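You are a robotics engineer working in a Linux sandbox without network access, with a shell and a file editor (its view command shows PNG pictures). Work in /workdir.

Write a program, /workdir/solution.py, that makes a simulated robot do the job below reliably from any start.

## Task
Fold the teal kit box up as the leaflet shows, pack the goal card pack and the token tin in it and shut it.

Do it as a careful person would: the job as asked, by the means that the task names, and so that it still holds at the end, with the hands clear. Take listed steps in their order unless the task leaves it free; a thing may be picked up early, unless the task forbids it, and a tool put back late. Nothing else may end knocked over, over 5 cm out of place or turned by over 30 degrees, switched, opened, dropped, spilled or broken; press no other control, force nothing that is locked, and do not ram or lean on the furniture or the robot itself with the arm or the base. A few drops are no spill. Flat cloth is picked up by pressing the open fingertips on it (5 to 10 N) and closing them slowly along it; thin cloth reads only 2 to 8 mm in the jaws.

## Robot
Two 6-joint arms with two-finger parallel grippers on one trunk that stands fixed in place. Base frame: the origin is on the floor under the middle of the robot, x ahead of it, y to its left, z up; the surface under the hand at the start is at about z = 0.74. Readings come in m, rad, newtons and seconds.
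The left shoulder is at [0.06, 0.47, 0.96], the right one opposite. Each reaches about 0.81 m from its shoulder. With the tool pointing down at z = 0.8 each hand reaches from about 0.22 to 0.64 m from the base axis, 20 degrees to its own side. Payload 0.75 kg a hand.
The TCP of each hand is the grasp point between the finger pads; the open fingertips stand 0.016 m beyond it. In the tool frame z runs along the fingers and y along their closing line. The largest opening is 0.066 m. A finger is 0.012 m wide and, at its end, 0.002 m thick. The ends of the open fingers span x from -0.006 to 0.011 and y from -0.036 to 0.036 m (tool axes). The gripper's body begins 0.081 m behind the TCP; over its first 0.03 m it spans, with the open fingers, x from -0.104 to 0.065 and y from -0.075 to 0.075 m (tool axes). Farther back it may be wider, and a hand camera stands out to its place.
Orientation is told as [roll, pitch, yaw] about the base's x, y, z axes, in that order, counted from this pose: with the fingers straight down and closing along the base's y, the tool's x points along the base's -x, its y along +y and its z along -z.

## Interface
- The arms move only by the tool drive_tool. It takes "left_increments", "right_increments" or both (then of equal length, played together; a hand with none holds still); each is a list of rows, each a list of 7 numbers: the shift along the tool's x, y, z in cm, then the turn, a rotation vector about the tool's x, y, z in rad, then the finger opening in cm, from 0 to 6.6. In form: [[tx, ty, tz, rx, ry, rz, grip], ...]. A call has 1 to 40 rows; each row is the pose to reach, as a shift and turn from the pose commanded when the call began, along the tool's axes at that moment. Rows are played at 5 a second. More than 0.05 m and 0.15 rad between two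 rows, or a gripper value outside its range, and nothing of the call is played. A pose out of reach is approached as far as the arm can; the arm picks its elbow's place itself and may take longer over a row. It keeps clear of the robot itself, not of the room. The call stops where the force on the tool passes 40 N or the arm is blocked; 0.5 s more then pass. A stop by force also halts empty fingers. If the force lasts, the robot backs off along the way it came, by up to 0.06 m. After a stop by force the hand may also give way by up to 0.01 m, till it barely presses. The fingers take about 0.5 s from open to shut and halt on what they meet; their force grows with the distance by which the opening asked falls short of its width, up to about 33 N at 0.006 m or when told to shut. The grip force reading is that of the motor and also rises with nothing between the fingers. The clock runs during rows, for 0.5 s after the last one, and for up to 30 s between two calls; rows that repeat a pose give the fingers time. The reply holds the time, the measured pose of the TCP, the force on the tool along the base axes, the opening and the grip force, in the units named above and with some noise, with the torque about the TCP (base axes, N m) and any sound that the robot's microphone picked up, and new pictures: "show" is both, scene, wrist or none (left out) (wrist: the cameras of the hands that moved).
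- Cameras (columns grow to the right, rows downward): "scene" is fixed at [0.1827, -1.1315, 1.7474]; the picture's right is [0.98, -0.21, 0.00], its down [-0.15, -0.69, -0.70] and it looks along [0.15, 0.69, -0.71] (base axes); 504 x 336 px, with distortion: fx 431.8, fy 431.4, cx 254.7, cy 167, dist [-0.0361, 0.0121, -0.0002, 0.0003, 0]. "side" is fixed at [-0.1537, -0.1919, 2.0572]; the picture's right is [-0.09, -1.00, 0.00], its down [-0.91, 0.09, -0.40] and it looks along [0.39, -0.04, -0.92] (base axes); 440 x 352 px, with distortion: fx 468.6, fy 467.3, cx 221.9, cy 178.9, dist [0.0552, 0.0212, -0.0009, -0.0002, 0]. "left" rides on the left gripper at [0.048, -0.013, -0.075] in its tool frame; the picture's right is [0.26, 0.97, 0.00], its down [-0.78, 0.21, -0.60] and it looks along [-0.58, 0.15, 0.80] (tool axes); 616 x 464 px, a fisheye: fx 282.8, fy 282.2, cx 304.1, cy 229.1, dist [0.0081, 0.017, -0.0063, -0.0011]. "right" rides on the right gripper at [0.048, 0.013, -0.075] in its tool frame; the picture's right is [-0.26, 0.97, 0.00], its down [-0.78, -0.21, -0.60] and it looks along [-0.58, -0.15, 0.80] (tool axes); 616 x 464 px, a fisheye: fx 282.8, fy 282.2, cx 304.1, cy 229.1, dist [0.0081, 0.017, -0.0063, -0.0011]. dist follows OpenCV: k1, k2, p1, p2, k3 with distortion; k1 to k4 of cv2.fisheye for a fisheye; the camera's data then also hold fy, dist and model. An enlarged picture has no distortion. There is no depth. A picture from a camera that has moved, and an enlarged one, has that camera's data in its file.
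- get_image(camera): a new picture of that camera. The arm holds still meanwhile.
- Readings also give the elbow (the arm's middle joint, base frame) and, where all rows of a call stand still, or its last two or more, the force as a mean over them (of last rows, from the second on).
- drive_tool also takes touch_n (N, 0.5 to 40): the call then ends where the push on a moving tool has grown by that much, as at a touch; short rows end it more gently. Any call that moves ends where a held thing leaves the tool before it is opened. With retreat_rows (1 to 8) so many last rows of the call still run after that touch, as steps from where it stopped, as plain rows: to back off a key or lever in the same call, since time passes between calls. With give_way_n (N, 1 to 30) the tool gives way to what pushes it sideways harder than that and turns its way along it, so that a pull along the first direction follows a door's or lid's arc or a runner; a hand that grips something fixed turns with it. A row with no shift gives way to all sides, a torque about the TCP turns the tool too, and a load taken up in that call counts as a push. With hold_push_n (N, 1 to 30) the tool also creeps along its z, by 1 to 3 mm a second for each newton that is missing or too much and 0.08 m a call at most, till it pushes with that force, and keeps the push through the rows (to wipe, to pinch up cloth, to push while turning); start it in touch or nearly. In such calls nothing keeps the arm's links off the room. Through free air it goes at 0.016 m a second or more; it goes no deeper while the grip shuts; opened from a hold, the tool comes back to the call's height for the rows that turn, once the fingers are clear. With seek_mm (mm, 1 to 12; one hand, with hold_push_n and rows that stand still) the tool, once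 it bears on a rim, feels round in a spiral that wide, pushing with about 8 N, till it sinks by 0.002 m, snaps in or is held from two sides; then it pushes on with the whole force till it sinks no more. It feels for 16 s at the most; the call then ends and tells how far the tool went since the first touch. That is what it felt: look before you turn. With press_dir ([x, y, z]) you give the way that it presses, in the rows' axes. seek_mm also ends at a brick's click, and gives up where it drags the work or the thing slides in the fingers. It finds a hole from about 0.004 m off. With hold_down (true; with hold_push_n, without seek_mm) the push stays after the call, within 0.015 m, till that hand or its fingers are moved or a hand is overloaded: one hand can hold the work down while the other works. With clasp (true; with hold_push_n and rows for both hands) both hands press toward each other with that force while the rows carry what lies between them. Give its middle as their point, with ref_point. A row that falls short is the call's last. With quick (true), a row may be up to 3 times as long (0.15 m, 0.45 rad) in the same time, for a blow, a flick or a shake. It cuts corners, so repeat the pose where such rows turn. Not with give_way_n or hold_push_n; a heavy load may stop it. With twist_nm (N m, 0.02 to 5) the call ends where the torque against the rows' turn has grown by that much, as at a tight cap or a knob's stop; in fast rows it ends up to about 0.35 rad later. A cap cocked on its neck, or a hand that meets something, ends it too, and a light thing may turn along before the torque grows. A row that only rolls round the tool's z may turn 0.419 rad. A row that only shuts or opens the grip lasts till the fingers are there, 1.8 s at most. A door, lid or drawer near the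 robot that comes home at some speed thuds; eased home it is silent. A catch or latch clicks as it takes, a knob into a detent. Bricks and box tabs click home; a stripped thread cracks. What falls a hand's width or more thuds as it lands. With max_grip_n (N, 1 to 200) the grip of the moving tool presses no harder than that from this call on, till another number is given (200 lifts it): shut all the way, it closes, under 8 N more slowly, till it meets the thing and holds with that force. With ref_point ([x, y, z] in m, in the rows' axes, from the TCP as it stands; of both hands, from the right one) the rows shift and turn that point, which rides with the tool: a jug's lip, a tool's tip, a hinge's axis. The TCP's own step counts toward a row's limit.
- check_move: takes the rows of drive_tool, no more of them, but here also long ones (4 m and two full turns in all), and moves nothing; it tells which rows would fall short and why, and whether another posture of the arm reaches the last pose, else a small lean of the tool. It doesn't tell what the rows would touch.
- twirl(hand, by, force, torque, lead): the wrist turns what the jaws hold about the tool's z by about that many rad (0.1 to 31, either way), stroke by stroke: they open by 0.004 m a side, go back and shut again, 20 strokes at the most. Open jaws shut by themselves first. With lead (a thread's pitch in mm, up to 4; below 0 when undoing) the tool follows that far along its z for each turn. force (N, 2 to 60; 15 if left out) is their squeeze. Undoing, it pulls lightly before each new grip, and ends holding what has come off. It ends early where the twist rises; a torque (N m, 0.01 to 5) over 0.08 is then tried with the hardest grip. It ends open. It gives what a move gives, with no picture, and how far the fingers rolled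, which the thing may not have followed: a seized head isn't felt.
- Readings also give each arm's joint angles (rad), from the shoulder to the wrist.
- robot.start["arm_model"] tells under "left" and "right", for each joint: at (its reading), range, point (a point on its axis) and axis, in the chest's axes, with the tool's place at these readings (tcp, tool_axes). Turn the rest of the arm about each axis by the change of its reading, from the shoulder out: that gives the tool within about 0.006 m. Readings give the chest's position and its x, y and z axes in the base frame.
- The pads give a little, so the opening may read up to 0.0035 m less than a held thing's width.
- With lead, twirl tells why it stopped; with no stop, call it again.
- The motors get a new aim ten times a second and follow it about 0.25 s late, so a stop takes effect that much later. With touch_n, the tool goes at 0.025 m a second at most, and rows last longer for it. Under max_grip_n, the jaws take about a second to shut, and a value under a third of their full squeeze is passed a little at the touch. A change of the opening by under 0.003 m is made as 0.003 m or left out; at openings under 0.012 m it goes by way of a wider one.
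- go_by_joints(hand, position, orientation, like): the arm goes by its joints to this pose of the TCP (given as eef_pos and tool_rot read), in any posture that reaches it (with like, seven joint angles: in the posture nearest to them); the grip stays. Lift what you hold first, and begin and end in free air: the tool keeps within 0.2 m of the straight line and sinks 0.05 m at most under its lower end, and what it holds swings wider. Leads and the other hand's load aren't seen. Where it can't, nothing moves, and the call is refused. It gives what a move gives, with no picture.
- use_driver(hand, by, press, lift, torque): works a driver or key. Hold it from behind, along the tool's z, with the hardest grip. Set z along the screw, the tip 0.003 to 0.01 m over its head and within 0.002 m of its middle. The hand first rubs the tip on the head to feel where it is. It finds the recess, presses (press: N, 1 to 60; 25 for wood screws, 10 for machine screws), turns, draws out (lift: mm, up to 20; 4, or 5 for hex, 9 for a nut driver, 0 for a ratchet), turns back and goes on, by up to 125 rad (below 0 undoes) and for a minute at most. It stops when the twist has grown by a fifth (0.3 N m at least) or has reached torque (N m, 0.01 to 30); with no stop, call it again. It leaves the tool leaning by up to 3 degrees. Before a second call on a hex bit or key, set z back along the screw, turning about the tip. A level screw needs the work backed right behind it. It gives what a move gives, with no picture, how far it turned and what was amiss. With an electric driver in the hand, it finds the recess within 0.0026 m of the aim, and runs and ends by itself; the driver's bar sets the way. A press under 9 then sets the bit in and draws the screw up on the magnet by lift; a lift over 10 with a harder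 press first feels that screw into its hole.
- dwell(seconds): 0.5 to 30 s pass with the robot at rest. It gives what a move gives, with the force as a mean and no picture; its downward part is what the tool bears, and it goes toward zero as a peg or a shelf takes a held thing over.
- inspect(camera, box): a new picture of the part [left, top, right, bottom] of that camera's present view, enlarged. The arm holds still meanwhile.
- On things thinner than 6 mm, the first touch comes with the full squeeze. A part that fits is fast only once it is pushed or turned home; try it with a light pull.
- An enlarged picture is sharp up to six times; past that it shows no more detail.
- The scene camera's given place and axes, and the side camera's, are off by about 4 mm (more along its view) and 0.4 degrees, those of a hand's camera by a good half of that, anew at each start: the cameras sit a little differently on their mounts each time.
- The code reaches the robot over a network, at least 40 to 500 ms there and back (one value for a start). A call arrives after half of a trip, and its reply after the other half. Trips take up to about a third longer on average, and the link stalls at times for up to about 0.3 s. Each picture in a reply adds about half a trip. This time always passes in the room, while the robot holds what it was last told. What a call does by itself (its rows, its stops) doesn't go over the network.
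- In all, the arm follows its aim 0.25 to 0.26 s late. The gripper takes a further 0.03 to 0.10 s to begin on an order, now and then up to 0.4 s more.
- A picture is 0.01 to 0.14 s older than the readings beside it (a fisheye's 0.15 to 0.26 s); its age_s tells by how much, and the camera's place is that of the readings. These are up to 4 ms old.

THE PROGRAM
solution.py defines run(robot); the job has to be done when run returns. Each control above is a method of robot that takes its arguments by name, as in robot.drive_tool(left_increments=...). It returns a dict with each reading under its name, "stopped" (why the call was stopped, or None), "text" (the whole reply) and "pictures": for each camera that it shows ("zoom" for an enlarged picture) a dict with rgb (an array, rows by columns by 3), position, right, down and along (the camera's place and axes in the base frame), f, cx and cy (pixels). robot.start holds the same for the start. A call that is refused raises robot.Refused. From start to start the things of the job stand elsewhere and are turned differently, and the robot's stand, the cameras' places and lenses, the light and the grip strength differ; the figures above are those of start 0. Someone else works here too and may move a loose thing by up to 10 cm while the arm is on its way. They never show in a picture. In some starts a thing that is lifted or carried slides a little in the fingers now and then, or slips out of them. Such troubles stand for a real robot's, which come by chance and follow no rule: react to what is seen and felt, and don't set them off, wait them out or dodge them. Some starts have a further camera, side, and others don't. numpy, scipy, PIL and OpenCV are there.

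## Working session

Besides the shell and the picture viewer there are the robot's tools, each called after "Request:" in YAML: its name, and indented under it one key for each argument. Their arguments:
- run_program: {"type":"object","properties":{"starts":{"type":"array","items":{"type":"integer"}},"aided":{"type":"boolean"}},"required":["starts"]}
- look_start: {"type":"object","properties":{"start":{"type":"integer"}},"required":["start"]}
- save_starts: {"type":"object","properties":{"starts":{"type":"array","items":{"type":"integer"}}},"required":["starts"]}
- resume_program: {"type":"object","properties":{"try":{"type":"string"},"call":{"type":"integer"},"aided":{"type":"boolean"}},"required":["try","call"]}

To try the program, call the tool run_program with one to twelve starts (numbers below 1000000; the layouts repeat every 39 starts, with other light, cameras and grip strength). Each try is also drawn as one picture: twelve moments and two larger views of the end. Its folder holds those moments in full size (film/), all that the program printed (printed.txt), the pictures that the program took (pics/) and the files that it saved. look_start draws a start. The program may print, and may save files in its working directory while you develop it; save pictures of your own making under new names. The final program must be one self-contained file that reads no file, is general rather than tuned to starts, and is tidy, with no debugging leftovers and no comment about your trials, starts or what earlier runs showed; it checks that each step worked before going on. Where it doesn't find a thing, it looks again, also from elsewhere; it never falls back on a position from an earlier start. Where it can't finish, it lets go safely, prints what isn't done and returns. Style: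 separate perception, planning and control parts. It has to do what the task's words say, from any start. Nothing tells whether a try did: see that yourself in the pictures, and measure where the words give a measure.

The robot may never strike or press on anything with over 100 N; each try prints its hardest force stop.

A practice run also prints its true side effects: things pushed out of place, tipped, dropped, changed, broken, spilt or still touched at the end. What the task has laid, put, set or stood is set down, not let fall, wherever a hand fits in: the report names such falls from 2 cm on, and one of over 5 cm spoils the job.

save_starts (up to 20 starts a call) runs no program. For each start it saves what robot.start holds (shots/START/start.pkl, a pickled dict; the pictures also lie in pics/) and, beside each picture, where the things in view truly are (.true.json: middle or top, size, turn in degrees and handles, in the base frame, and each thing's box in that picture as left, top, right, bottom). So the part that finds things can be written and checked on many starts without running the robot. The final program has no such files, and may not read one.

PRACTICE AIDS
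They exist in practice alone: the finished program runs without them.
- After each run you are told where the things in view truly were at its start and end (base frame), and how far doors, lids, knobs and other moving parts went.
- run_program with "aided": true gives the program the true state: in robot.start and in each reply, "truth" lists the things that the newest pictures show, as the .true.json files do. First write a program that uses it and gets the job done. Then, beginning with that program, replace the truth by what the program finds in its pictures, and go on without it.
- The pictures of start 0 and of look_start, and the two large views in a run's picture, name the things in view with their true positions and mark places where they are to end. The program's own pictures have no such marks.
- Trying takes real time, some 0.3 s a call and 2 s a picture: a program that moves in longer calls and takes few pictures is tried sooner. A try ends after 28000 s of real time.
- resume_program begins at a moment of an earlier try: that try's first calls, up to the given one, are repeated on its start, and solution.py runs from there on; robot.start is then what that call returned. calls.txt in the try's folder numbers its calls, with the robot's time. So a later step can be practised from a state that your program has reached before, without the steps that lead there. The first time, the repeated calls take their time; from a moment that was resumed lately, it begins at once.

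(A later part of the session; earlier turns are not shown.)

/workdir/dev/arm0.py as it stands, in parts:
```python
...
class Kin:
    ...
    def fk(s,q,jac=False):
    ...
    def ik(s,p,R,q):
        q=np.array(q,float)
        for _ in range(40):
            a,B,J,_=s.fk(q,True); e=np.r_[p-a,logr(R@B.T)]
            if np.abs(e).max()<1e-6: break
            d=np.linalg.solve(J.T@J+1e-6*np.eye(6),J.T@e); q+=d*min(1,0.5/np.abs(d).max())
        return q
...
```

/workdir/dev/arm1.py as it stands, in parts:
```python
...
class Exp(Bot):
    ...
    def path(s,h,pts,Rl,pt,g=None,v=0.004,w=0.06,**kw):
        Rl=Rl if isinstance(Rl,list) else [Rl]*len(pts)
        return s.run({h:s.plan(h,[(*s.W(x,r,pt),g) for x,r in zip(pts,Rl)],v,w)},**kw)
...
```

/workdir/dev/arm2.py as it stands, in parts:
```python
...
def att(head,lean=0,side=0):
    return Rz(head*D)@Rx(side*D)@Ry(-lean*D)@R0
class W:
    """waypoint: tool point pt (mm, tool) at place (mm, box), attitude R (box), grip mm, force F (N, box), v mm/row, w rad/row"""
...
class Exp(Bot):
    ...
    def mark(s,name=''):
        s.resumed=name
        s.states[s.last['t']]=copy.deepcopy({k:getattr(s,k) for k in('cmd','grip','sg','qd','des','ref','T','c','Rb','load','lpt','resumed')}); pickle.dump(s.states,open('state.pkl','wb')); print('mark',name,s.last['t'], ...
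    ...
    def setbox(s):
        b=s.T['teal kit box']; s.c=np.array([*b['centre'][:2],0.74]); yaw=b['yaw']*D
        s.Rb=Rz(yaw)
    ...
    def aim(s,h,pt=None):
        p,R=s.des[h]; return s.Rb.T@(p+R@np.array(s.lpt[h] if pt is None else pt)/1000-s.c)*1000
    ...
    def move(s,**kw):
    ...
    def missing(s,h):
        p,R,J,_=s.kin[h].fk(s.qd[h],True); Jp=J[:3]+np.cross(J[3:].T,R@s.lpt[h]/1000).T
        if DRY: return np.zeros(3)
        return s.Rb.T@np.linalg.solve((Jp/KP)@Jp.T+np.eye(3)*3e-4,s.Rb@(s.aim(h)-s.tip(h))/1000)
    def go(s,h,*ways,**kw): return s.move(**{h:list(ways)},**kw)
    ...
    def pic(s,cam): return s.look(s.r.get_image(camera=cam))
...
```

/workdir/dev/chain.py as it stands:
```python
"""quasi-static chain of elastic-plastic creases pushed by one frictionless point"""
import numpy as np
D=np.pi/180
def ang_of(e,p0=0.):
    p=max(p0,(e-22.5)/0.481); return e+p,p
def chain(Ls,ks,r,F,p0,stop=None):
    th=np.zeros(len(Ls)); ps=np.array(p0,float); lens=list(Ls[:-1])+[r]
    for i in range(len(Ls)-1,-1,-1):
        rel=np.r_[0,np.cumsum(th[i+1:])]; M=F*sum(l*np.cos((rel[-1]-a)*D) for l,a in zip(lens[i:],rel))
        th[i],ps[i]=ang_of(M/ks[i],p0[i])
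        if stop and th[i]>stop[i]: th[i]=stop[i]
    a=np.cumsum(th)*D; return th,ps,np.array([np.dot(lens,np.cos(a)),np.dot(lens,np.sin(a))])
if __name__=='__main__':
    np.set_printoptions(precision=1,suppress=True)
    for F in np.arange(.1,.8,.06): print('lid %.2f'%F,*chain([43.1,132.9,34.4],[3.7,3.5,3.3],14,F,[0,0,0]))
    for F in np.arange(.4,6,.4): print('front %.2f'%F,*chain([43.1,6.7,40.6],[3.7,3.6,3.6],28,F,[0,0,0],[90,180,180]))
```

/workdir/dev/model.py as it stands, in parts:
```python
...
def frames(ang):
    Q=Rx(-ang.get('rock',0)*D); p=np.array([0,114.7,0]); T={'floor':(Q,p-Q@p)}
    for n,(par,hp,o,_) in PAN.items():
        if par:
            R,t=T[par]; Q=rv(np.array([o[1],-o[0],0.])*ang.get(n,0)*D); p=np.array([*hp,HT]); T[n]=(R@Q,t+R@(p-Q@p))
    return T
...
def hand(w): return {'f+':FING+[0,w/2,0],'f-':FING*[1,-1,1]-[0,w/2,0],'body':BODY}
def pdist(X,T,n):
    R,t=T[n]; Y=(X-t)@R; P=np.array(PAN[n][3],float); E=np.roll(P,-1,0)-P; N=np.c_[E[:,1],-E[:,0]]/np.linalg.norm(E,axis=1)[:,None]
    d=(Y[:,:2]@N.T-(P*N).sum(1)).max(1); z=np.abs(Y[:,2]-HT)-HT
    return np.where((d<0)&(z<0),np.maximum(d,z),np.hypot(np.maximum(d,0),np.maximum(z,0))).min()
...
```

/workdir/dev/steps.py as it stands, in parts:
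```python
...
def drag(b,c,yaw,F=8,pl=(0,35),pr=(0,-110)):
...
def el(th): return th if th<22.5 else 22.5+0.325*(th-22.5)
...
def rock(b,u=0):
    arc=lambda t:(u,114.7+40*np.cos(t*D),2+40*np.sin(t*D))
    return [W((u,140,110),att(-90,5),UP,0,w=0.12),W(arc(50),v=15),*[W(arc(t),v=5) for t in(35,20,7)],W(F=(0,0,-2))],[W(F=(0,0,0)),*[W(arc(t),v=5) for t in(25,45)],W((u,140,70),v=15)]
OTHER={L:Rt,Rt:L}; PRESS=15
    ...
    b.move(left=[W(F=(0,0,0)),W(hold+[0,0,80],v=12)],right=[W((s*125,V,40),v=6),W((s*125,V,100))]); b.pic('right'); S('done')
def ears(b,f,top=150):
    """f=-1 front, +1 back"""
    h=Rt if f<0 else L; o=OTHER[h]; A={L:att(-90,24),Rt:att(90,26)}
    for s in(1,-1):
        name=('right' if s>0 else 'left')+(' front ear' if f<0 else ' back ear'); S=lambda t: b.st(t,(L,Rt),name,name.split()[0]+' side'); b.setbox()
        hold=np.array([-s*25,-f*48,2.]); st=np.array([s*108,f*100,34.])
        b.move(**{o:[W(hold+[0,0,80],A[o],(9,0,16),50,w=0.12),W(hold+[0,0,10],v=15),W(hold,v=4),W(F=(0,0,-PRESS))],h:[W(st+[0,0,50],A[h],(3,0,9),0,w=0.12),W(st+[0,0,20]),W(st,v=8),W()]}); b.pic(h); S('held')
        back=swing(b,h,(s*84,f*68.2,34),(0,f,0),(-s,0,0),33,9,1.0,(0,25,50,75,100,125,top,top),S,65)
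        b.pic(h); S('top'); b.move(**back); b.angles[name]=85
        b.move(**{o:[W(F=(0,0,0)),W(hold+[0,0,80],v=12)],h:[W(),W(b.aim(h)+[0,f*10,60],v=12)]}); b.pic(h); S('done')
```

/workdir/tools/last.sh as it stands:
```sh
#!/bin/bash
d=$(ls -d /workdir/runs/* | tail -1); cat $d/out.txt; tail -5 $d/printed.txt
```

```bash
cd /workdir && tools/last.sh | sed 's/ F\[[^]]*\]//g' | cut -c1-170 | awk 'NR<20 || (NR>30 && NR<62)'
```

```text
resume 39.1 39.1
rocked l [ -1.4 154.2   5.4] e[-1.4 -0.2 -1.4] r [145.8 -95.  110.4] e[ 2.8 -1.   0.4] rs=0.0 rfe=0.0 box 1 4 29 y-6 t13
!! 49.2 None ['the right forearm leant on something, up to 4 N']
in l [ -2.3 154.8   4.2] e[-2.3  0.4 -2.7] r [120.7 -57.6   7.4] e[-1.3  0.4 -0.6] rs=0.0 rfe=0.0 box 0 5 31 y-6 t15
held l [-30.8  11.2   1.8] e[-0.8  1.2 -0.2] r [121.4 -57.6   4.4] e[-0.6  0.4 -3.6] rs=14.6 rfe=24.3 box 1 2 3 y-6 t1
30 res [0. 0. 0.] l [-32.7  10.2   1.7] e[-2.7  0.2 -0.3] r [119.5 -60.3   4.7] e[ 3.1 -2.3 -4.6] rs=14.7 rfe=23.4 box 0 1 3 y-7 t1
45 res [0.2 2.2 0.9] l [-31.7  10.5   1.9] e[-1.7  0.5 -0.1] r [114.3 -60.4  14.3] e[ 1.1 -2.4 -3. ] rs=32.7 rfe=16.7 box -1 1 3 y-7 t1
60 res [0.7 3.  0.9] l [-31.7  10.5   1.9] e[-1.7  0.5 -0.1] r [106.7 -60.7  22.9] e[-1.4 -2.7 -1.5] rs=56.7 rfe=9.4 box -1 1 3 y-7 t1
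75 res [ 0.8  2.4 -0.1] l [-32.3  11.2   1.3] e[-2.3  1.2 -0.7] r [ 96.2 -57.2  31. ] e[-5.2  0.8  1.2] rs=88.5 rfe=9.4 box -1 0 1 y-7 t0
90 res [ 0.2  1.  -1. ] l [-32.4  11.3   1.3] e[-2.4  1.3 -0.7] r [ 86.3 -52.6  39. ] e[-7.1  5.4  5.6] rs=104.7 rfe=9.1 box -1 0 2 y-7 t0
105 res [-2.  -0.3 -1.5] l [-32.9  11.    1.5] e[-2.9  1.  -0.5] r [ 83.6 -58.6  36.4] e[-1.2 -0.6  1.7] rs=110.5 rfe=8.7 box -1 0 2 y-7 t0
120 res [-3.3 -0.5 -2.4] l [-32.2  11.4   1.5] e[-2.2  1.4 -0.5] r [ 82.4 -61.4  35.1] e[ 6.3 -3.4  1.4] rs=113.8 rfe=8.2 box -1 0 2 y-7 t1
135 res [-3.7  0.4 -3.2] l [-32.8  11.2   0.7] e[-2.8  1.2 -1.3] r [ 67.8 -57.8  31.9] e[-0.2  0.2  1.3] rs=135.9 rfe=-2.0 box -2 0 1 y-7 t0
148 res [-4.3  0.7 -3.5] l [-32.3  11.3   0.9] e[-2.3  1.3 -1.1] r [ 67.6 -57.9  30.8] e[5.7 0.1 4.6] rs=138.0 rfe=-6.5 box -2 0 1 y-7 t0
158 res [-4.3  2.2 -3.6] l [-32.4  11.2   0.9] e[-2.4  1.2 -1.1] r [ 71.3 -60.5  24.3] e[13.5 -2.5  2.3] rs=141.9 rfe=-14.7 box -2 0 1 y-7 t0
158 res [-2.6  3.2 -3.2] l [-32.9  11.1   0.7] e[-2.9  1.1 -1.3] r [ 70.9 -60.8  23. ] e[13.1 -2.8  1. ] rs=143.5 rfe=-19.6 box -2 0 1 y-7 t0
top l [-32.9  11.1   0.7] e[-2.9  1.1 -1.3] r [ 70.9 -60.8  23. ] e[13.1 -2.8  1. ] rs=143.6 rfe=-19.9 box -2 0 1 y-7 t0
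done l [-30.3   8.1  81.8] e[-0.3 -1.9 -0.2] r [124.4 -58.  100.8] e[-0.6  0.   0.8] rs=80.4 rfe=-5.4 box -2 0 2 y-8 t0
mark far 74.0 wall 42
120 res [ 1.9 -1.2 -3. ] l [28.6 12.7  1.8] e[-1.4  2.7 -0.2] r [-62.3 -66.3  36.7] e[13.8 -8.3  2.9] ls=136.3 lfe=-2.3 box 2 2 1 y7 t0
135 res [-0.2 -1.9 -1.5] l [28.6 12.9  1.1] e[-1.4  2.9 -0.9] r [-61.2 -62.3  31.6] e[ 6.8 -4.3  1. ] ls=142.2 lfe=-14.9 box 2 2 1 y7 t0
148 res [-1.1 -2.2 -0.9] l [28.8 12.9  1.7] e[-1.2  2.9 -0.3] r [-62.5 -56.5  29.8] e[-0.6  1.5  3.6] ls=142.9 lfe=-15.8 box 2 2 1 y7 t0
158 res [-1.5  0.3  0.2] l [28.6 12.9  1.1] e[-1.4  2.9 -0.9] r [-62.7 -53.8  27.5] e[-4.9  4.2  5.5] ls=144.1 lfe=-15.8 box 2 2 1 y7 t0
158 res [-0.7  5.   2.1] l [29.5 12.8  1.3] e[-0.5  2.8 -0.7] r [-63.1 -51.6  27. ] e[-5.2  6.4  5. ] ls=144.4 lfe=-16.4 box 2 3 1 y7 t0
top l [29.5 12.8  1.3] e[-0.5  2.8 -0.7] r [-63.1 -51.6  27. ] e[-5.2  6.4  5. ] ls=144.4 lfe=-16.4 box 2 3 1 y7 t0
done l [29.4  9.4 82.3] e[-0.6 -0.6  0.3] r [-125.5  -55.7  101.6] e[-0.5  2.3  1.6] ls=82.2 lfe=-2.5 box 3 1 2 y7 t0
mark near 118.3 wall 97
box now [384.  31. 740.] 5.0
held l [-25.9  49.6   1. ] e[-0.9  1.6 -1. ] r [ 107.9 -101.2   32.3] e[-0.1 -1.2 -1.7] rfe=-5.4 rs=80.2 box 0 0 1 y5 t0
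0 res [0. 0. 0.] l [-25.3  49.1   1.4] e[-0.3  1.1 -0.6] r [  96.2 -100.9   34.3] e[1.8 0.3 0.3] rfe=3.9 rs=81.1 box 0 0 1 y5 t0
25 res [ 0.5  0.7 -0.3] l [-25.7  49.2   1.3] e[-0.7  1.2 -0.7] r [  78.8 -100.    34. ] e[-0.7  2.4 -0. ] rfe=14.3 rs=97.6 box 0 0 1 y5 t0
50 res [ 1.2  0.8 -0.8] l [-26.   49.2   1.6] e[-1.   1.2 -0.4] r [  70.3 -100.5   36.3] e[ 4.9 -3.2  2.3] rfe=14.3 rs=107.9 box 0 0 3 y5 t1
75 res [1.3 1.4 0.2] l [-25.5  49.3   2.4] e[-0.5  1.3  0.4] r [ 65.  -92.5  40.2] e[10.2 -5.7  6.2] rfe=14.7 rs=118.0 box 0 0 4 y4 t2
100 res [1.8 2.5 2.8] l [-25.6  49.2   2.5] e[-0.6  1.2  0.5] r [ 63.7 -79.6  40. ] e[14.  -6.9  6. ] rfe=14.3 rs=125.2 box 0 0 4 y4 t2
125 res [3.3 2.3 4.5] l [-26.   50.1   1. ] e[-1.   2.1 -1. ] r [ 52.2 -51.6  37.5] e[1.2 6.1 3.5] rfe=-7.6 rs=139.3 box -1 0 1 y4 t0
150 res [3.4 0.2 4.6] l [-25.9  49.6   1.2] e[-0.9  1.6 -0.8] r [ 43.8 -30.2  31.8] e[-14.8  14.6  -2.2] rfe=-0.4 rs=80.5 box -1 0 1 y4 t0
150 res [ 1.3 -0.3  2.8] l [-26.   50.1   1. ] e[-1.   2.1 -1. ] r [ 54.1 -40.3  31.5] e[-4.5  4.5 -2.5] rfe=-0.4 rs=80.5 box -1 0 1 y4 t0
top l [-26.   50.1   1. ] e[-1.   2.1 -1. ] r [ 54.1 -40.3  31.5] e[-4.5  4.5 -2.5] rfe=-0.4 rs=80.5 box -1 0 1 y4 t0
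done l [-24.6  46.1  83. ] e[ 0.4 -1.9  1. ] r [  57.2 -100.4   94.1] e[-1.3  1.2  0.1] rfe=-0.4 rs=80.5 box -1 0 2 y4 t0
held l [24.8 48.7  1.4] e[-0.2  0.7 -0.6] r [-109.4  -99.6   32.9] e[-1.4  0.4 -1.1] lfe=-2.5 ls=82.2 box 1 0 1 y4 t0
0 res [0. 0. 0.] l [24.8 48.7  1.4] e[-0.2  0.7 -0.6] r [-94.5 -99.2  34. ] e[-0.2  2.  -0. ] lfe=3.1 ls=82.2 box 1 0 1 y4 t0
25 res [ 1.  -0.4  0.7] l [24.9 48.7  1.7] e[-0.1  0.7 -0.3] r [ -78.2 -101.7   35.1] e[1.2 0.8 1.1] lfe=11.6 ls=95.1 box 1 0 1 y4 t0
50 res [ 1.2 -0.8  0.4] l [25.3 49.   1.8] e[ 0.3  1.  -0.2] r [-67.6 -98.1  32.8] e[-2.2 -0.8 -1.2] lfe=13.8 ls=112.1 box 1 0 3 y4 t1
75 res [ 1.3 -0.   0.6] l [26.9 50.9  2.1] e[1.9 2.9 0.1] r [-61.2 -87.   33.6] e[-6.4 -0.2 -0.4] lfe=14.9 ls=125.4 box 3 1 4 y5 t2
100 res [ 2.6  1.8 -0.7] l [30.3 53.1  2.3] e[5.3 5.1 0.3] r [-61.3 -65.9  34.4] e[-11.6   6.8   0.4] lfe=13.3 ls=126.5 box 6 4 4 y5 t2
125 res [ 4.3  1.2 -1.3] l [30.2 53.3  1.8] e[ 5.2  5.3 -0.2] r [-54.9 -47.   38.2] e[-3.8 10.8  4.2] lfe=-1.6 ls=129.6 box 6 4 1 y5 t0
150 res [ 2.  -0.8 -1.4] l [30.2 52.9  1.9] e[ 5.2  4.9 -0.1] r [-64.8 -37.8  34.9] e[-6.3  7.   0.9] lfe=-1.5 ls=118.0 box 6 4 1 y5 t0
150 res [ 0.7 -1.8 -1. ] l [30.2 52.8  1.9] e[ 5.2  4.8 -0.1] r [-64.5 -37.9  33.4] e[-6.   6.9 -0.6] lfe=-1.5 ls=119.5 box 6 4 1 y5 t0
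top l [30.2 52.8  1.9] e[ 5.2  4.8 -0.1] r [-64.5 -37.9  33.4] e[-6.   6.9 -0.6] lfe=-1.5 ls=119.5 box 6 4 1 y5 t0
done l [25.3 49.  81.8] e[ 0.3  1.  -0.2] r [ -58.9 -101.5   92.8] e[-0.4 -0.  -1.2] lfe=1.9 ls=82.3 box 17 5 2 y11 t0
```

```bash
cd /workdir && cat > tools/holder.py <<'E'
import sys; sys.path.insert(0,'/workdir/dev')
from arm2 import *
st=pickle.load(open('/workdir/shots/0/start.pkl','rb'))
K={h:Kin(st['arm_model'][h],np.array([0,0,.96])) for h in(L,Rt)}
def solve(h,c,yaw,at,R,pt,head=None):
    Rb=Rz(yaw*D); Rw=Rb@R; p=np.array([*c,.74])+Rb@np.array(at)/1000-Rw@np.array(pt)/1000
    sh=K[h].pt[1]; w=p-Rw[:,2]*.2; j1=np.arctan2(w[1]-sh[1],w[0]-sh[0])
    if head is None: head=np.degrees(np.arctan2(-Rw[1,0],-Rw[0,0]))
    q=K[h].ik(p,Rw,[j1,.6,.9,0,1.6,j1-head*D]); ok=np.linalg.norm(K[h].fk(q)[0]-p)<1e-3 and q[2]>.1
    m=np.minimum(q-K[h].rng[:,0],K[h].rng[:,1]-q).min()/D
    return q,(min(m,abs(q[4])/D-12) if ok else -99)
def cloud(at,R,pt,w,part=None):
    x=model.hand(w); P=np.vstack(list(x.values())) if part is None else x[part]
    return (P-np.array(pt))@R.T+at
def earpath(s,f,head,top=142,r=30,h=30,sa=86):
    a=np.array([s*np.cos(sa*D),0,np.sin(sa*D)]); H=np.array([s*84,f*68.2,1.35])+a*h; out=[]
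    for t in np.linspace(0,top,9):
        Q=rv(a*s*f*t*D); out.append((H+Q@[0,f*r,0],Q@Ry(s*(90-sa)*D)@att(head),head+s*f*t))
    return out
if __name__=='__main__':
    c=(0.365,0.04); T=model.frames({'lid':30,'left side':82,'right side':82})
    for s,f,head in((1,-1,90),(-1,-1,-90),(1,1,-90),(-1,1,90)):
        h=Rt if f<0 else L; o=L if f<0 else Rt; path=earpath(s,f,head)
        print('ear',s,f,'margin',[round(solve(h,c,0,a,R,(3,0,10),hd)[1]) for a,R,hd in path])
        tree=model.cKDTree(np.vstack([cloud(a,R,(3,0,10),3)[::3] for a,R,_ in path])); res=[]
        for u in(-40,0,40):
          for v in(30,55,95):
            for hd in(-90,-45,0,45,90,135,180):
              for ln in(20,30,40):
                for az in(60,90,120):
                    R=rv(np.array([-np.sin(-f*az*D),np.cos(-f*az*D),0])*ln*D)@att(hd*f); at=np.array([u,-f*v,2.])
                    X=cloud(at,R,(3,0,16),0)[::4]; d=tree.query(X,distance_upper_bound=60)[0].min()
                    if d<20: continue
                    B=cloud(at,R,(3,0,16),0,'body')[::2]; dp=min(min(model.pdist(B,T,k) for k in T),B[:,2].min())
                    F=X[X[:,2]>25]; dp=min(dp,*[model.pdist(F,T,k) for k in T if 'side' in k or 'ear' in k])
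                    if dp<14: continue
                    m=solve(o,c,0,at,R,(3,0,16),hd*f)[1]
                    if m>6: res.append((round(min(d,60,dp*2)),round(min(d,60)),round(dp),round(m),u,-f*v,hd*f,ln,-f*az))
        for r in sorted(res,reverse=True)[:7]: print('  ',r)
E
time python3 tools/holder.py
```

```text
ear 1 -1 margin [10, 11, 12, 12, 11, 9, 7, 3, -4]
   (48, 48, 24, 15, -40, 55, 0, 20, 90)
   (43, 46, 22, 11, -40, 30, 0, 30, 90)
   (40, 40, 23, 11, -40, 30, -90, 30, 90)
   (39, 39, 20, 15, -40, 55, 45, 20, 90)
   (39, 39, 19, 13, -40, 95, -45, 20, 90)
   (37, 52, 18, 11, -40, 55, -90, 30, 90)
   (36, 36, 26, 15, -40, 55, -90, 20, 90)
ear -1 -1 margin [19, 33, 32, 31, 29, 28, 26, 25, 24]
   (31, 39, 15, 10, 40, 95, 45, 20, 120)
   (31, 31, 17, 28, -40, 95, -45, 20, 60)
   (29, 43, 14, 22, 40, 95, 45, 20, 90)
   (29, 29, 20, 10, 40, 95, -45, 20, 120)
   (29, 29, 19, 23, 40, 95, -45, 20, 90)
   (25, 25, 19, 18, 0, 95, -45, 20, 90)
   (24, 24, 28, 13, 40, 55, 45, 20, 120)
ear 1 1 margin [-133, 24, 25, 25, 24, 23, 22, 21, 19]
   (60, 60, 52, 12, 0, -95, 180, 20, -120)
   (60, 60, 48, 15, 0, -95, 135, 30, -90)
   (60, 60, 47, 16, 0, -95, -45, 30, -90)
   (60, 60, 43, 15, 0, -95, -90, 30, -90)
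   (60, 60, 42, 16, 0, -95, 0, 30, -90)
   (60, 60, 40, 28, -40, -95, -90, 30, -60)
   (60, 60, 38, 29, -40, -95, -90, 20, -60)
ear -1 1 margin [-33, 29, 30, 31, 33, 34, 35, 36, 36]
   (58, 58, 29, 17, 0, -95, 45, 40, -90)
   (56, 56, 29, 20, 40, -95, -90, 30, -90)
   (52, 60, 26, 17, 0, -95, -45, 40, -90)
   (50, 52, 25, 21, 40, -95, 0, 30, -90)
   (50, 50, 31, 12, 0, -95, 135, 40, -90)
   (47, 58, 23, 22, 0, -95, 0, 40, -60)
   (47, 47, 29, 26, 40, -95, -90, 20, -90)
real	0m6.020s
user	0m5.629s
sys	0m0.162s
```

```bash
cd /workdir && python3 - <<'E'
s=open('dev/steps.py').read()
s=s[:s.index('def ears')]
s+='''def lean(head,by,az): return rv(np.array([-np.sin(az*D),np.cos(az*D),0])*by*D)@att(head)
HOLD={(1,-1):((-40,55),lean(0,20,90)),(-1,-1):((-30,95),lean(-45,22,80)),(1,1):((0,-130),lean(0,28,-90)),(-1,1):((0,-130),lean(0,28,-90))}
def ear(b,s,f,top=145,r=30,z=30,sa=84):
    """f=-1 front, +1 back"""
    h=Rt if f<0 else L; o=OTHER[h]; head=-90*s*f
    name=('right' if s>0 else 'left')+(' front ear' if f<0 else ' back ear'); S=lambda t: b.st(t,(L,Rt),name,name.split()[0]+' side'); b.setbox()
    a=np.array([s*np.cos(sa*D),0,np.sin(sa*D)]); H=np.array([s*84,f*68.2,1.35])+a*z
    at=lambda t: H+rv(a*s*f*t*D)@[0,f*r,0]; way=lambda t,**k: W(at(t),att(head+s*f*t),v=6,w=0.12,**k)
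    hold=np.array([*HOLD[s,f][0],2.]); mid=b.aim(h)*0+at(0)+[0,0,60]
    b.go(o,W(hold+[0,0,80],HOLD[s,f][1],(3,0,16),0,w=0.13),W(hold+[0,0,10],v=15),W(hold,v=4),W(F=(0,0,-PRESS)))
    b.go(h,W(mid,att(0),(3,0,10),30,w=0.13),W(mid,att(head),w=0.13),W(at(0)+[0,0,20]),W(at(0),v=8),W()); b.pic(h); S('held')
    b.go(h,W(g=0,n=4)); S('pinch %.1f'%(b.last[h+'_width']*1000))
    for ts in((15,30,45),(60,75,90),(105,120,135,top)): b.go(h,*map(way,ts)); S('%d %.1f'%(ts[-1],b.last[h+'_width']*1000))
    b.pic(h); S('top'); b.angles[name]=76
    b.go(h,*map(way,(125,105,82)),W(g=20,n=3),W(at(82)+[0,0,70],v=12)); b.pic(h); S('free')
    b.go(o,W(F=(0,0,0)),W(hold+[0,0,80],v=12)); S('done')
def ears(b):
    for f in(-1,1):
        for s in(1,-1): ear(b,s,f); b.mark('ear%d%d'%(s,f))
        if f<0: b.go(Rt,W((0,-150,100),att(0),w=0.13))
'''
open('dev/steps.py','w').write(s)
E
cp runs/028_start0/state.pkl dev/
cat > solution.py <<'E'
import sys; sys.path.insert(0,'/workdir/dev')
from steps import *
def run(robot):
    sys.stdout=open('out.txt','w',buffering=1); b=Exp(robot); b.angles={'lid':25,'left side':82,'right side':82}
    drag(b,(0.36,0.04),0); b.mark('p3'); ears(b)
E
python3 tools/dry.py 0 near; grep -B1 CLEAR /tmp/dry/out.txt | cut -c1-150; grep " 118\.[0-9] s" runs/028_start0/calls.txt
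```

```text
dry ok 49 calls 232 s
53 118.3 s drive_tool
54 118.3 s get_image
55 118.4 s get_image
```

Request:
resume_program:
  try: "028_start0"
  call: 54
  aided: true

```text
start 0: the program ran to its end; ended at 238 s after 49 calls; force stops 0; side effects: none; picture: runs/029_start0/film.png
truly, at the start (base frame, m): teal kit box middle [0.326, -0.105, 0.741], turned -3.0 degrees; goal card pack middle [0.554, -0.119, 0.749], turned -78.0 degrees; teal kit box inside top [0.326, -0.103, 0.743], turned -3.0 degrees; token tin middle [0.527, 0.025, 0.749], turned -111.0 degrees; teal kit box inner wall middle [0.319, -0.247, 0.741], turned to 0.0 degrees (shut 90.0, open 0.0); teal kit box wall top middle [0.32, -0.223, 0.741], turned to -0.0 degrees (shut 90.0, open 0.0); teal kit box front wall middle [0.321, -0.198, 0.741], turned to -0.0 degrees (shut 90.0, open 0.0); teal kit box right front ear middle [0.426, -0.206, 0.741], turned to -0.0 degrees (shut 90.0, open 0.0); teal kit box lid middle [0.336, 0.076, 0.741], turned to 0.0 degrees (shut 90.0, open 0.0); teal kit box back wall middle [0.331, -0.012, 0.741], turned to -0.0 degrees (shut 90.0, open 0.0); teal kit box left front ear middle [0.216, -0.194, 0.741], turned to -0.0 degrees (shut 90.0, open 0.0); teal kit box right lid wing middle [0.432, 0.074, 0.741], turned to 0.0 degrees (shut 90.0, open 0.0); box leaflet middle [0.529, -0.475, 0.873], turned -90.0 degrees; teal kit box right back ear middle [0.436, -0.018, 0.741], turned to 0.0 degrees (shut 90.0, open 0.0); teal kit box lid flap middle [0.34, 0.159, 0.741], turned to 0.0 degrees (shut 90.0, open 0.0); teal kit box left lid wing middle [0.241, 0.084, 0.741], turned to 0.0 degrees (shut 90.0, open 0.0)
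truly, at the end (base frame, m): teal kit box middle [0.364, 0.039, 0.742], turned 2.0 degrees; goal card pack middle [0.554, -0.119, 0.749], turned -78.0 degrees; teal kit box inside top [0.364, 0.041, 0.744], turned 2.0 degrees; token tin middle [0.527, 0.025, 0.749], turned -111.0 degrees; teal kit box left back ear middle [0.298, 0.112, 0.766], turned to 73.9 degrees (shut 90.0, open 0.0); teal kit box inner wall middle [0.369, -0.103, 0.742], turned to 0.6 degrees (shut 90.0, open 0.0); teal kit box wall top middle [0.369, -0.079, 0.742], turned to 0.5 degrees (shut 90.0, open 0.0); teal kit box front wall middle [0.368, -0.054, 0.742], turned to -1.2 degrees (shut 90.0, open 0.0); teal kit box right front ear middle [0.429, -0.034, 0.768], turned to 74.1 degrees (shut 90.0, open 0.0); teal kit box left front ear middle [0.306, -0.038, 0.767], turned to 74.5 degrees (shut 90.0, open 0.0); teal kit box left side middle [0.278, 0.036, 0.764], turned to 82.6 degrees (shut 90.0, open 0.0); teal kit box back wall middle [0.361, 0.132, 0.742], turned to -0.5 degrees (shut 90.0, open 0.0); teal kit box left lid wing middle [0.262, 0.214, 0.77], turned to 0.0 degrees (shut 90.0, open 0.0); teal kit box lid middle [0.358, 0.215, 0.768], turned to 24.5 degrees (shut 90.0, open 0.0); teal kit box right back ear middle [0.426, 0.117, 0.767], turned to 73.8 degrees (shut 90.0, open 0.0); teal kit box right side middle [0.452, 0.042, 0.764], turned to 80.7 degrees (shut 90.0, open 0.0)
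truly, parts that move: teal kit box inner wall turns from 90 (shut) to 0 (open) degrees: 0 at the start, 0 to 1.6 on the way, 0.6 at the end; teal kit box wall top turns from 90 (shut) to 0 (open) degrees: -0 at the start, -0.1 to 1.1 on the way, 0.5 at the end; teal kit box front wall turns from 90 (shut) to 0 (open) degrees: -0 at the start, -2.8 to 0.5 on the way, -1.2 at the end; teal kit box right front ear turns from 90 (shut) to 0 (open) degrees: -0 at the start, -19.9 to 145.4 on the way, 74.1 at the end; teal kit box lid turns from 90 (shut) to 0 (open) degrees: 0 at the start, 0 to 30.4 on the way, 24.5 at the end; teal kit box back wall turns from 90 (shut) to 0 (open) degrees: -0 at the start, -1.6 to 1.5 on the way, -0.5 at the end; teal kit box left front ear turns from 90 (shut) to 0 (open) degrees: -0 at the start, -16.4 to 144.6 on the way, 74.5 at the end; teal kit box right lid wing turns from 90 (shut) to 0 (open) degrees: 0 at the start, 0 to 0 on the way, 0 at the end
```

```bash
cd /workdir; tools/last.sh | sed 's/ F\[[^]]*\]//g' | cut -c1-150 | sed -n '3,12p;22,30p'; grep mark runs/029_start0/out.txt; ls runs/029_start0/pics | grep png | tr '\n' ' '
```

```text
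mark p3 128.9 wall 11
held l [-42.5  54.5   2.2] e[-2.5 -0.5  0.2] r [  87.5 -100.2   28.9] e[ 0.4 -2.  -2.3] rfe=-5.4 rs=80.2 box 0 0 1 y2 t0
pinch 2.0 l [-41.7  55.    2.2] e[-1.7 -0.   0.2] r [  86.4 -100.    28.9] e[-0.7 -1.8 -2.3] rfe=-0.4 rs=89.1 box 0 0 1 y2 t0
45 1.8 l [-41.8  55.2   2.1] e[-1.8  0.2  0.1] r [ 64.4 -90.3  28.9] e[-1.6 -0.9 -4.5] rfe=45.0 rs=89.9 box 0 0 2 y3 t0
90 1.8 l [-41.8  55.3   2.1] e[-1.8  0.3  0.1] r [ 55.3 -69.3  30.6] e[-2.  -1.1 -3.7] rfe=89.9 rs=89.7 box 0 0 2 y2 t1
145 1.8 l [-41.8  55.3   2.1] e[-1.8  0.3  0.1] r [ 68.7 -43.4  29.7] e[-1.3  0.3 -3.2] rfe=145.4 rs=89.7 box 1 0 2 y3 t0
top l [-41.8  55.3   2.1] e[-1.8  0.3  0.1] r [ 68.7 -43.4  29.7] e[-1.3  0.3 -3.2] rfe=145.4 rs=89.8 box 1 0 1 y3 t0
free l [-42.1  55.6   1.2] e[-2.1  0.6 -0.8] r [ 59.2 -73.2 105.3] e[ 1.6 -0.8  1. ] rfe=74.1 rs=80.6 box 1 0 1 y3 t0
done l [-40.5  54.2  81.8] e[-0.5 -0.8 -0.2] r [ 59.6 -72.8 106.2] e[ 2.  -0.4  1.9] rfe=74.1 rs=80.6 box 1 0 2 y3 t0
mark ear1-1 157.9 wall 52
held l [86.7 99.2 29.9] e[-0.4  1.  -1.3] r [   0.3 -129.4    1.5] e[ 0.3  0.6 -0.5] rbe=-6.9 rs=80.6 box 0 0 2 y2 t0
pinch 2.0 l [86.3 99.2 29.4] e[-0.9  1.  -1.8] r [   0.3 -129.4    1.5] e[ 0.3  0.6 -0.5] rbe=-0.8 rs=89.2 box 1 0 2 y2 t0
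45 1.8 l [65.  90.5 30.5] e[-1.   1.1 -2.9] r [   0.3 -129.6    1.4] e[ 0.3  0.4 -0.6] rbe=44.2 rs=89.8 box 1 0 2 y2 t0
90 1.8 l [55.  68.7 32.2] e[-2.3  0.5 -2.1] r [   0.3 -129.6    1.4] e[ 0.3  0.4 -0.6] rbe=89.8 rs=89.8 box 1 0 3 y2 t1
145 1.8 l [67.6 42.9 31.6] e[-2.4 -0.8 -1.4] r [   1.  -129.1    1.9] e[ 1.   0.9 -0.1] rbe=144.4 rs=89.8 box 1 0 2 y2 t0
top l [67.6 42.9 31.6] e[-2.4 -0.8 -1.4] r [   1.  -129.1    1.9] e[ 1.   0.9 -0.1] rbe=144.5 rs=89.7 box 1 0 2 y2 t0
free l [ 58.3  72.2 104.4] e[ 0.7 -0.2  0.1] r [   1.3 -129.7    1.9] e[ 1.3  0.3 -0.1] rbe=73.8 rs=80.8 box 2 0 2 y1 t0
done l [ 58.7  71.7 105.9] e[ 1.1 -0.6  1.7] r [   1.9 -130.8   83.6] e[ 1.9 -0.8  1.6] rbe=73.8 rs=80.8 box 2 1 2 y2 t0
mark ear11 212.4 wall 130
mark p3 128.9 wall 11
mark ear1-1 157.9 wall 52
mark ear-1-1 184.9 wall 90
mark ear11 212.4 wall 130
mark ear-11 238.3 wall 171
074_right.png 075_scene.png 083_right.png 090_right.png 092_right.png 097_right.png 103_right.png 106_right.png 112_left.png 117_left.png 120_left.png 125_left.png 130_left.png 133_left.png 
```

```bash
cd /workdir && cat >> dev/steps.py <<'E'
FH=np.array([-40,30,2.]); FA=lean(0,25,90)
FN=('front wall','wall top','inner wall','right front ear','left front ear','right side')
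def follow(b,h,steps,S,lim=6):
    """steps: (tag, W) with model forces; trims the load between them"""
    res=np.zeros(3)
    for tag,w in steps:
        w.F=np.array(w.F,float)+res
        b.move(**{h:[w],OTHER[h]:[W(F=(-.5*w.F[0],-.5*w.F[1],-PRESS))]}); S('%s w%.0f res %s'%(tag,b.last[h+'_width']*1000,res))
        res+=0.6*b.missing(h); res*=min(1,lim/(np.linalg.norm(res)+1e-9))
def fchain(th0,th1,th2,r):
    d=lambda a: np.array([0,-np.cos(a*D),np.sin(a*D)]); psi=th0+th1+th2
    return np.array([0,-71.6,1.35])+43.1*d(th0)+6.7*d(th0+th1)+r*d(psi), np.array([0,np.sin(psi*D),np.cos(psi*D)])
def front1(b):
    S=lambda t: b.st(t,(L,Rt),*FN); b.setbox(); P=(3,-34,16); A=att(0,0,57); down,up=rock(b)
    b.move(left=down,right=[W((0,-170,110),att(0,0,20),P,66,w=0.13),W((0,-205,70),A,w=0.13)]); S('rocked'); b.angles.update(rock=13,lid=18)
    b.go(Rt,W((0,-200,38),v=12),W((0,-138,28),v=10)); b.pic('right'); S('in'); b.angles.update(rock=0,lid=23)
    b.go(L,*up,W(FH+[0,0,80],FA,(3,0,16),0,w=0.13),W(FH+[0,0,28],v=12),W(FH,v=4),W(F=(0,0,-PRESS))); S('held')
    steps=[]
    for t in(30,45,60,75,85):
        f=3.7*el(t)/70; c,n=fchain(t,f*28/3.6,f*21/3.6,21); steps.append(('%d'%t,W(c-2*n,F=f*n,v=5)))
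    follow(b,Rt,steps,S); b.pic('right'); S('top')
    c=fchain(40,0,0,25)[0]; b.angles['front wall']=42
    b.move(right=[W(steps[2][1].at,F=(0,0,0),v=6),W(c,v=6),W(c+[0,-45,0],v=10)],left=[W(F=(0,0,-PRESS))]); S('free')
def front2(b,r=28):
    S=lambda t: b.st(t,(L,Rt),*FN); b.setbox()
    def way(th0,th1,th2,extra=0,**k):
        psi=th0+th1+th2; c,n=fchain(th0,th1,th2,r); c=c-1.35*n; tau=np.interp(psi,[180,255],[30,0])
        w=np.interp(psi,[172,205],[48,(c[1]+73)/np.cos(tau*D)]); f1=3.6*el(th2)/r; F=f1*n
        if psi>190:
            arm=c-[0,-71.6,0]; F=F+[0,max(0,175-(F[1]*arm[2]-F[2]*arm[1]))/(c[2]-w*np.sin(tau*D)),0]
        A=att(0,0,tau); mid=c-A@[0,w/2+np.interp(psi,[150,200],[2,0]),0]
        return W(mid+[0,extra,0],A,(3,0,16),w,F=F,**k)
    w0=way(45,0,0); b.go(Rt,W(w0.at+[0,-35,0],w0.R,w0.pt,48,w=0.13),W(w0.at+[0,-12,-3],v=8)); b.pic('right'); S('start')
    steps=[('%d'%(a+c+d),way(a,c,d,v=4)) for a,c,d in((60,7,6),(75,13,11),(90,18,15),(90,30,22),(90,42,30),(90,50,38),(90,58,45),(90,66,52),(90,72,61),(90,77,71),(90,80,80),(90,82,88))]
    b.angles.update({'front wall':90,'wall top':90,'inner wall':90})
    follow(b,Rt,steps[:7],S); b.pic('right'); follow(b,Rt,steps[7:],S); b.pic('right')
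    w=way(90,90,90,extra=2); r_=b.go(Rt,W(w.at,g=0,n=6),max_grip_n=20); S('squeezed %.1f %s'%(r_['right_width']*1000,r_['right_finger_force'])); b.pic('right')
    b.move(right=[W(F=(0,0,0)),W(g=30,n=4)],left=[W(F=(0,0,-PRESS))],max_grip_n=200); S('open'); b.pic('right')
    b.move(right=[W(b.aim(Rt)+[0,0,80],v=12)],left=[W(F=(0,0,0)),W(FH+[0,0,80],v=12)]); b.pic('right'); S('done')
E
cp runs/029_start0/state.pkl dev/
cat > solution.py <<'E'
import sys; sys.path.insert(0,'/workdir/dev')
from steps import *
def run(robot):
    sys.stdout=open('out.txt','w',buffering=1); b=Exp(robot); b.angles={'lid':25,'left side':82,'right side':82,**{a+' '+c+' ear':74 for a in('left','right') for c in('front','back')}}
    front1(b); b.mark('f1'); front2(b); b.mark('f2')
E
python3 tools/dry.py 0 ear-11; grep -B1 CLEAR /tmp/dry/out.txt | cut -c1-150; tail -2 runs/029_start0/calls.txt
```

```text
dry ok 33 calls 288 s
223 w60 res [0. 0. 0.] l [-49.7  35.5  -9.3] e[ -9.7   5.5 -11.3] F[0 0 0] r [-10.6 -38.9  32.2] e[-10.6  19.5   7.1] F[0 0 0] fw=-1.2 wt=0.5 iw=0.6 r
   CLEAR 279.8 {'hands': 6} row 1/2 left [-15. -75. -74.] right [ 21.  69. -74.]
238 w60 res [0. 0. 0.] l [-50.8  33.8  -8.8] e[-10.8   3.8 -10.8] F[0 0 0] r [-16.4 -34.4  30.3] e[-16.4  26.7   8.8] F[0 0 0] fw=-1.2 wt=0.5 iw=0.6 r
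   CLEAR 280.7 {'hands': 4} row 0/2 left [-15. -75. -74.] right [ 21.  69. -74.]
250 w60 res [0. 0. 0.] l [-51.7  32.4  -8.3] e[-11.7   2.4 -10.3] F[0 0 0] r [-21.3 -31.2  29.3] e[-21.3  32.4   9.9] F[0 0 0] fw=-1.2 wt=0.5 iw=0.6 r
   CLEAR 281.6 {'hands': 4} row 0/1 left [-15. -75. -84.] right [ 21.  69. -88.]
260 w60 res [0. 0. 0.] l [-52.6  31.1  -7.8] e[-12.6   1.1  -9.8] F[0 0 0] r [-25.8 -28.2  29.3] e[-25.8  37.7  11.3] F[0 0 0] fw=-1.2 wt=0.5 iw=0.6 r
   CLEAR 282.3 {'hands': 4} row 5/6 left [-15. -75. -79.] right [ 21.  69. -88.]
squeezed 60.0 0 l [-52.6  31.1  -7.8] e[-12.6   1.1  -9.8] F[0 0 0] r [-27.7 -31.7  23.5] e[-27.7  34.6   7.1] F[0 0 0] fw=-1.2 wt=0.5 iw=0.6 rfe=74.1
   CLEAR 284.0 {'hands': 4} row 6/7 left [-15. -75. -79.] right [ 21.  69. -88.]
open l [-46.4  40.4 -11.1] e[ -6.4  10.4 -13.1] F[0 0 0] r [  1.  -64.5  19.2] e[1.  1.8 2.7] F[0 0 0] fw=-1.2 wt=0.5 iw=0.6 rfe=74.1 lfe=74.5 rs=80.7
   CLEAR 285.9 {'hands': 4} row 9/10 left [-15. -75. -79.] right [ 21.  69. -88.]
102 235.6 s get_image
103 238.3 s drive_tool
```

```bash
cd /workdir && sed -i 's/FH=np.array(\[-40,30,2.\]); FA=lean(0,25,90)/FH=np.array([-25,36,2.]); FA=lean(135,25,100)/' dev/steps.py; python3 tools/dry.py 0 ear-11 2>&1 | tail -1; grep CLEAR /tmp/dry/out.txt | cut -c1-150 | head -4;  sed -i 's/FH=np.array(\[-25,36,2.\]); FA=lean(135,25,100)/FH=np.array([-48,32,2.]); FA=lean(20,28,105)/' dev/steps.py; python3 tools/dry.py 0 ear-11 2>&1 | tail -1; grep CLEAR /tmp/dry/out.txt | cut -c1-150 | head -4
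```

```text
AssertionError: ('reach', 'left', array([334.8,  87.6, 835. ]), array([  49.7,   22.3,  108.9,   22.8,   28. , -182.7]))
dry ok 33 calls 289 s
   CLEAR singular 247.3 12
   CLEAR singular 255.8 12
   CLEAR singular 257.1 12
   CLEAR singular 258.40000000000003 12
```

```bash
cd /workdir && sed -i 's/FH=np.array(\[-48,32,2.\]); FA=lean(20,28,105)/FH=np.array([-48,36,2.]); FA=lean(20,25,92)/' dev/steps.py; python3 tools/dry.py 0 ear-11 2>&1 | tail -1; grep CLEAR /tmp/dry/out.txt | cut -c1-150 | head -4
```

```text
dry ok 33 calls 289 s
   CLEAR 281.1 {'hands': 6} row 1/2 left [ -5. -75. -74.] right [ 16.  75. -74.]
   CLEAR 282.0 {'hands': 5} row 0/1 left [ -5. -75. -74.] right [ 16.  75. -79.]
   CLEAR 282.7 {'hands': 5} row 0/6 left [ -5. -75. -74.] right [ 16.  75. -79.]
   CLEAR 284.4 {'hands': 6} row 6/7 left [ -5. -75. -74.] right [ 16.  75. -79.]
```

```bash
cd /workdir && sed -i 's/FH=np.array(\[-48,36,2.\]); FA=lean(20,25,92)/FH=np.array([0,38,2.]); FA=att(-90,28)/' dev/steps.py; python3 tools/dry.py 0 ear-11 2>&1 | tail -1; grep CLEAR /tmp/dry/out.txt | cut -c1-150 | head -4
```

```text
dry ok 33 calls 287 s
   CLEAR 276.6 {'hands': 11} row 1/2 left [-110.   18.  -97.] right [-15.  75. -88.]
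   CLEAR 277.5 {'hands': 3} row 1/2 left [-110.   18.  -97.] right [-15.  75. -98.]
   CLEAR 278.4 {'hands': 6} row 1/2 left [-95.  18. -97.] right [-15.  75. -98.]
   CLEAR 279.3 {'hands': 8} row 0/2 left [-95.  18. -97.] right [-15.  75. -98.]
```

```bash
cd /workdir && sed -i 's/FH=np.array(\[0,38,2.\]); FA=att(-90,28)/FH=np.array([-50,30,2.]); FA=lean(-95,26,85)/' dev/steps.py; python3 tools/dry.py 0 ear-11 2>&1 | tail -1; grep CLEAR /tmp/dry/out.txt | cut -c1-150 | head -4;  sed -i 's/FH=np.array(\[-50,30,2.\]); FA=lean(-95,26,85)/FH=np.array([35,30,2.]); FA=lean(-80,26,80)/' dev/steps.py; echo; python3 tools/dry.py 0 ear-11 2>&1 | tail -1; grep CLEAR /tmp/dry/out.txt | cut -c1-150 | head -4
```

```text
dry ok 33 calls 287 s
   CLEAR 276.8 {'hands': 12} row 1/2 left [-110.   25.  -97.] right [ 21.  69. -88.]
   CLEAR 277.7 {'hands': 11} row 1/2 left [-102.   25.  -97.] right [ 21.  69. -98.]
   CLEAR 278.6 {'hands': 10} row 0/2 left [-95.  25. -97.] right [ 21.  69. -98.]
   CLEAR 284.7 {'hands': 9} row 6/10 left [ -87.   25. -114.] right [ 21.  69. -93.]

dry ok 33 calls 287 s
```

Request:
resume_program:
  try: "029_start0"
  call: 103
  aided: true

```text
start 0: the program ran to its end; ended at 282 s after 23 calls; force stops 1, the hardest at 40 N; side effects: kit box is still touched; kit box roll is still touched; kit box inner is still touched; picture: runs/030_start0/film.png
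truly, at the start (base frame, m): teal kit box middle [0.326, -0.105, 0.741], turned -3.0 degrees; goal card pack middle [0.554, -0.119, 0.749], turned -78.0 degrees; teal kit box inside top [0.326, -0.103, 0.743], turned -3.0 degrees; token tin middle [0.527, 0.025, 0.749], turned -111.0 degrees; teal kit box inner wall middle [0.319, -0.247, 0.741], turned to 0.0 degrees (shut 90.0, open 0.0); teal kit box wall top middle [0.32, -0.223, 0.741], turned to -0.0 degrees (shut 90.0, open 0.0); teal kit box front wall middle [0.321, -0.198, 0.741], turned to -0.0 degrees (shut 90.0, open 0.0); teal kit box right front ear middle [0.426, -0.206, 0.741], turned to -0.0 degrees (shut 90.0, open 0.0); teal kit box lid middle [0.336, 0.076, 0.741], turned to 0.0 degrees (shut 90.0, open 0.0); teal kit box back wall middle [0.331, -0.012, 0.741], turned to -0.0 degrees (shut 90.0, open 0.0); teal kit box left front ear middle [0.216, -0.194, 0.741], turned to -0.0 degrees (shut 90.0, open 0.0); teal kit box right lid wing middle [0.432, 0.074, 0.741], turned to 0.0 degrees (shut 90.0, open 0.0); box leaflet middle [0.529, -0.475, 0.873], turned -90.0 degrees; teal kit box right back ear middle [0.436, -0.018, 0.741], turned to 0.0 degrees (shut 90.0, open 0.0); teal kit box lid flap middle [0.34, 0.159, 0.741], turned to 0.0 degrees (shut 90.0, open 0.0); teal kit box left lid wing middle [0.241, 0.084, 0.741], turned to 0.0 degrees (shut 90.0, open 0.0)
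truly, at the end (base frame, m): teal kit box middle [0.365, 0.042, 0.741], turned 2.0 degrees; goal card pack middle [0.554, -0.119, 0.749], turned -78.0 degrees; teal kit box inside top [0.365, 0.043, 0.743], turned 2.0 degrees; token tin middle [0.527, 0.025, 0.749], turned -111.0 degrees; teal kit box wall top middle [0.368, -0.021, 0.786], turned to 54.0 degrees (shut 90.0, open 0.0); teal kit box inner wall middle [0.367, 0.002, 0.791], turned to 18.3 degrees (shut 90.0, open 0.0); teal kit box front wall middle [0.368, -0.027, 0.763], turned to 97.3 degrees (shut 90.0, open 0.0); teal kit box right back ear middle [0.429, 0.119, 0.768], turned to 73.6 degrees (shut 90.0, open 0.0); teal kit box right side middle [0.454, 0.045, 0.762], turned to 75.4 degrees (shut 90.0, open 0.0); teal kit box back wall middle [0.361, 0.135, 0.742], turned to 0.1 degrees (shut 90.0, open 0.0); teal kit box right front ear middle [0.436, -0.006, 0.768], turned to 129.4 degrees (shut 90.0, open 0.0); teal kit box left front ear middle [0.299, -0.013, 0.767], turned to 127.8 degrees (shut 90.0, open 0.0); teal kit box left back ear middle [0.296, 0.114, 0.768], turned to 73.7 degrees (shut 90.0, open 0.0); teal kit box left side middle [0.276, 0.038, 0.763], turned to 76.2 degrees (shut 90.0, open 0.0); teal kit box lid middle [0.358, 0.218, 0.767], turned to 22.2 degrees (shut 90.0, open 0.0); teal kit box right lid wing middle [0.453, 0.224, 0.768], turned to 0.0 degrees (shut 90.0, open 0.0)
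truly, parts that move: teal kit box inner wall turns from 90 (shut) to 0 (open) degrees: 0 at the start, 0 to 18.3 on the way, 18.3 at the end; teal kit box wall top turns from 90 (shut) to 0 (open) degrees: -0 at the start, -0.1 to 54 on the way, 54 at the end; teal kit box front wall turns from 90 (shut) to 0 (open) degrees: -0 at the start, -2.3 to 97.8 on the way, 97.3 at the end; teal kit box right front ear turns from 90 (shut) to 0 (open) degrees: -0 at the start, -5.4 to 145.4 on the way, 129.4 at the end; teal kit box lid turns from 90 (shut) to 0 (open) degrees: 0 at the start, 0 to 24.5 on the way, 22.2 at the end; teal kit box back wall turns from 90 (shut) to 0 (open) degrees: -0 at the start, -1.6 to 1.5 on the way, 0.1 at the end; teal kit box left front ear turns from 90 (shut) to 0 (open) degrees: -0 at the start, -2.5 to 144.6 on the way, 127.8 at the end; teal kit box right lid wing turns from 90 (shut) to 0 (open) degrees: 0 at the start, 0 to 0 on the way, 0 at the end
```

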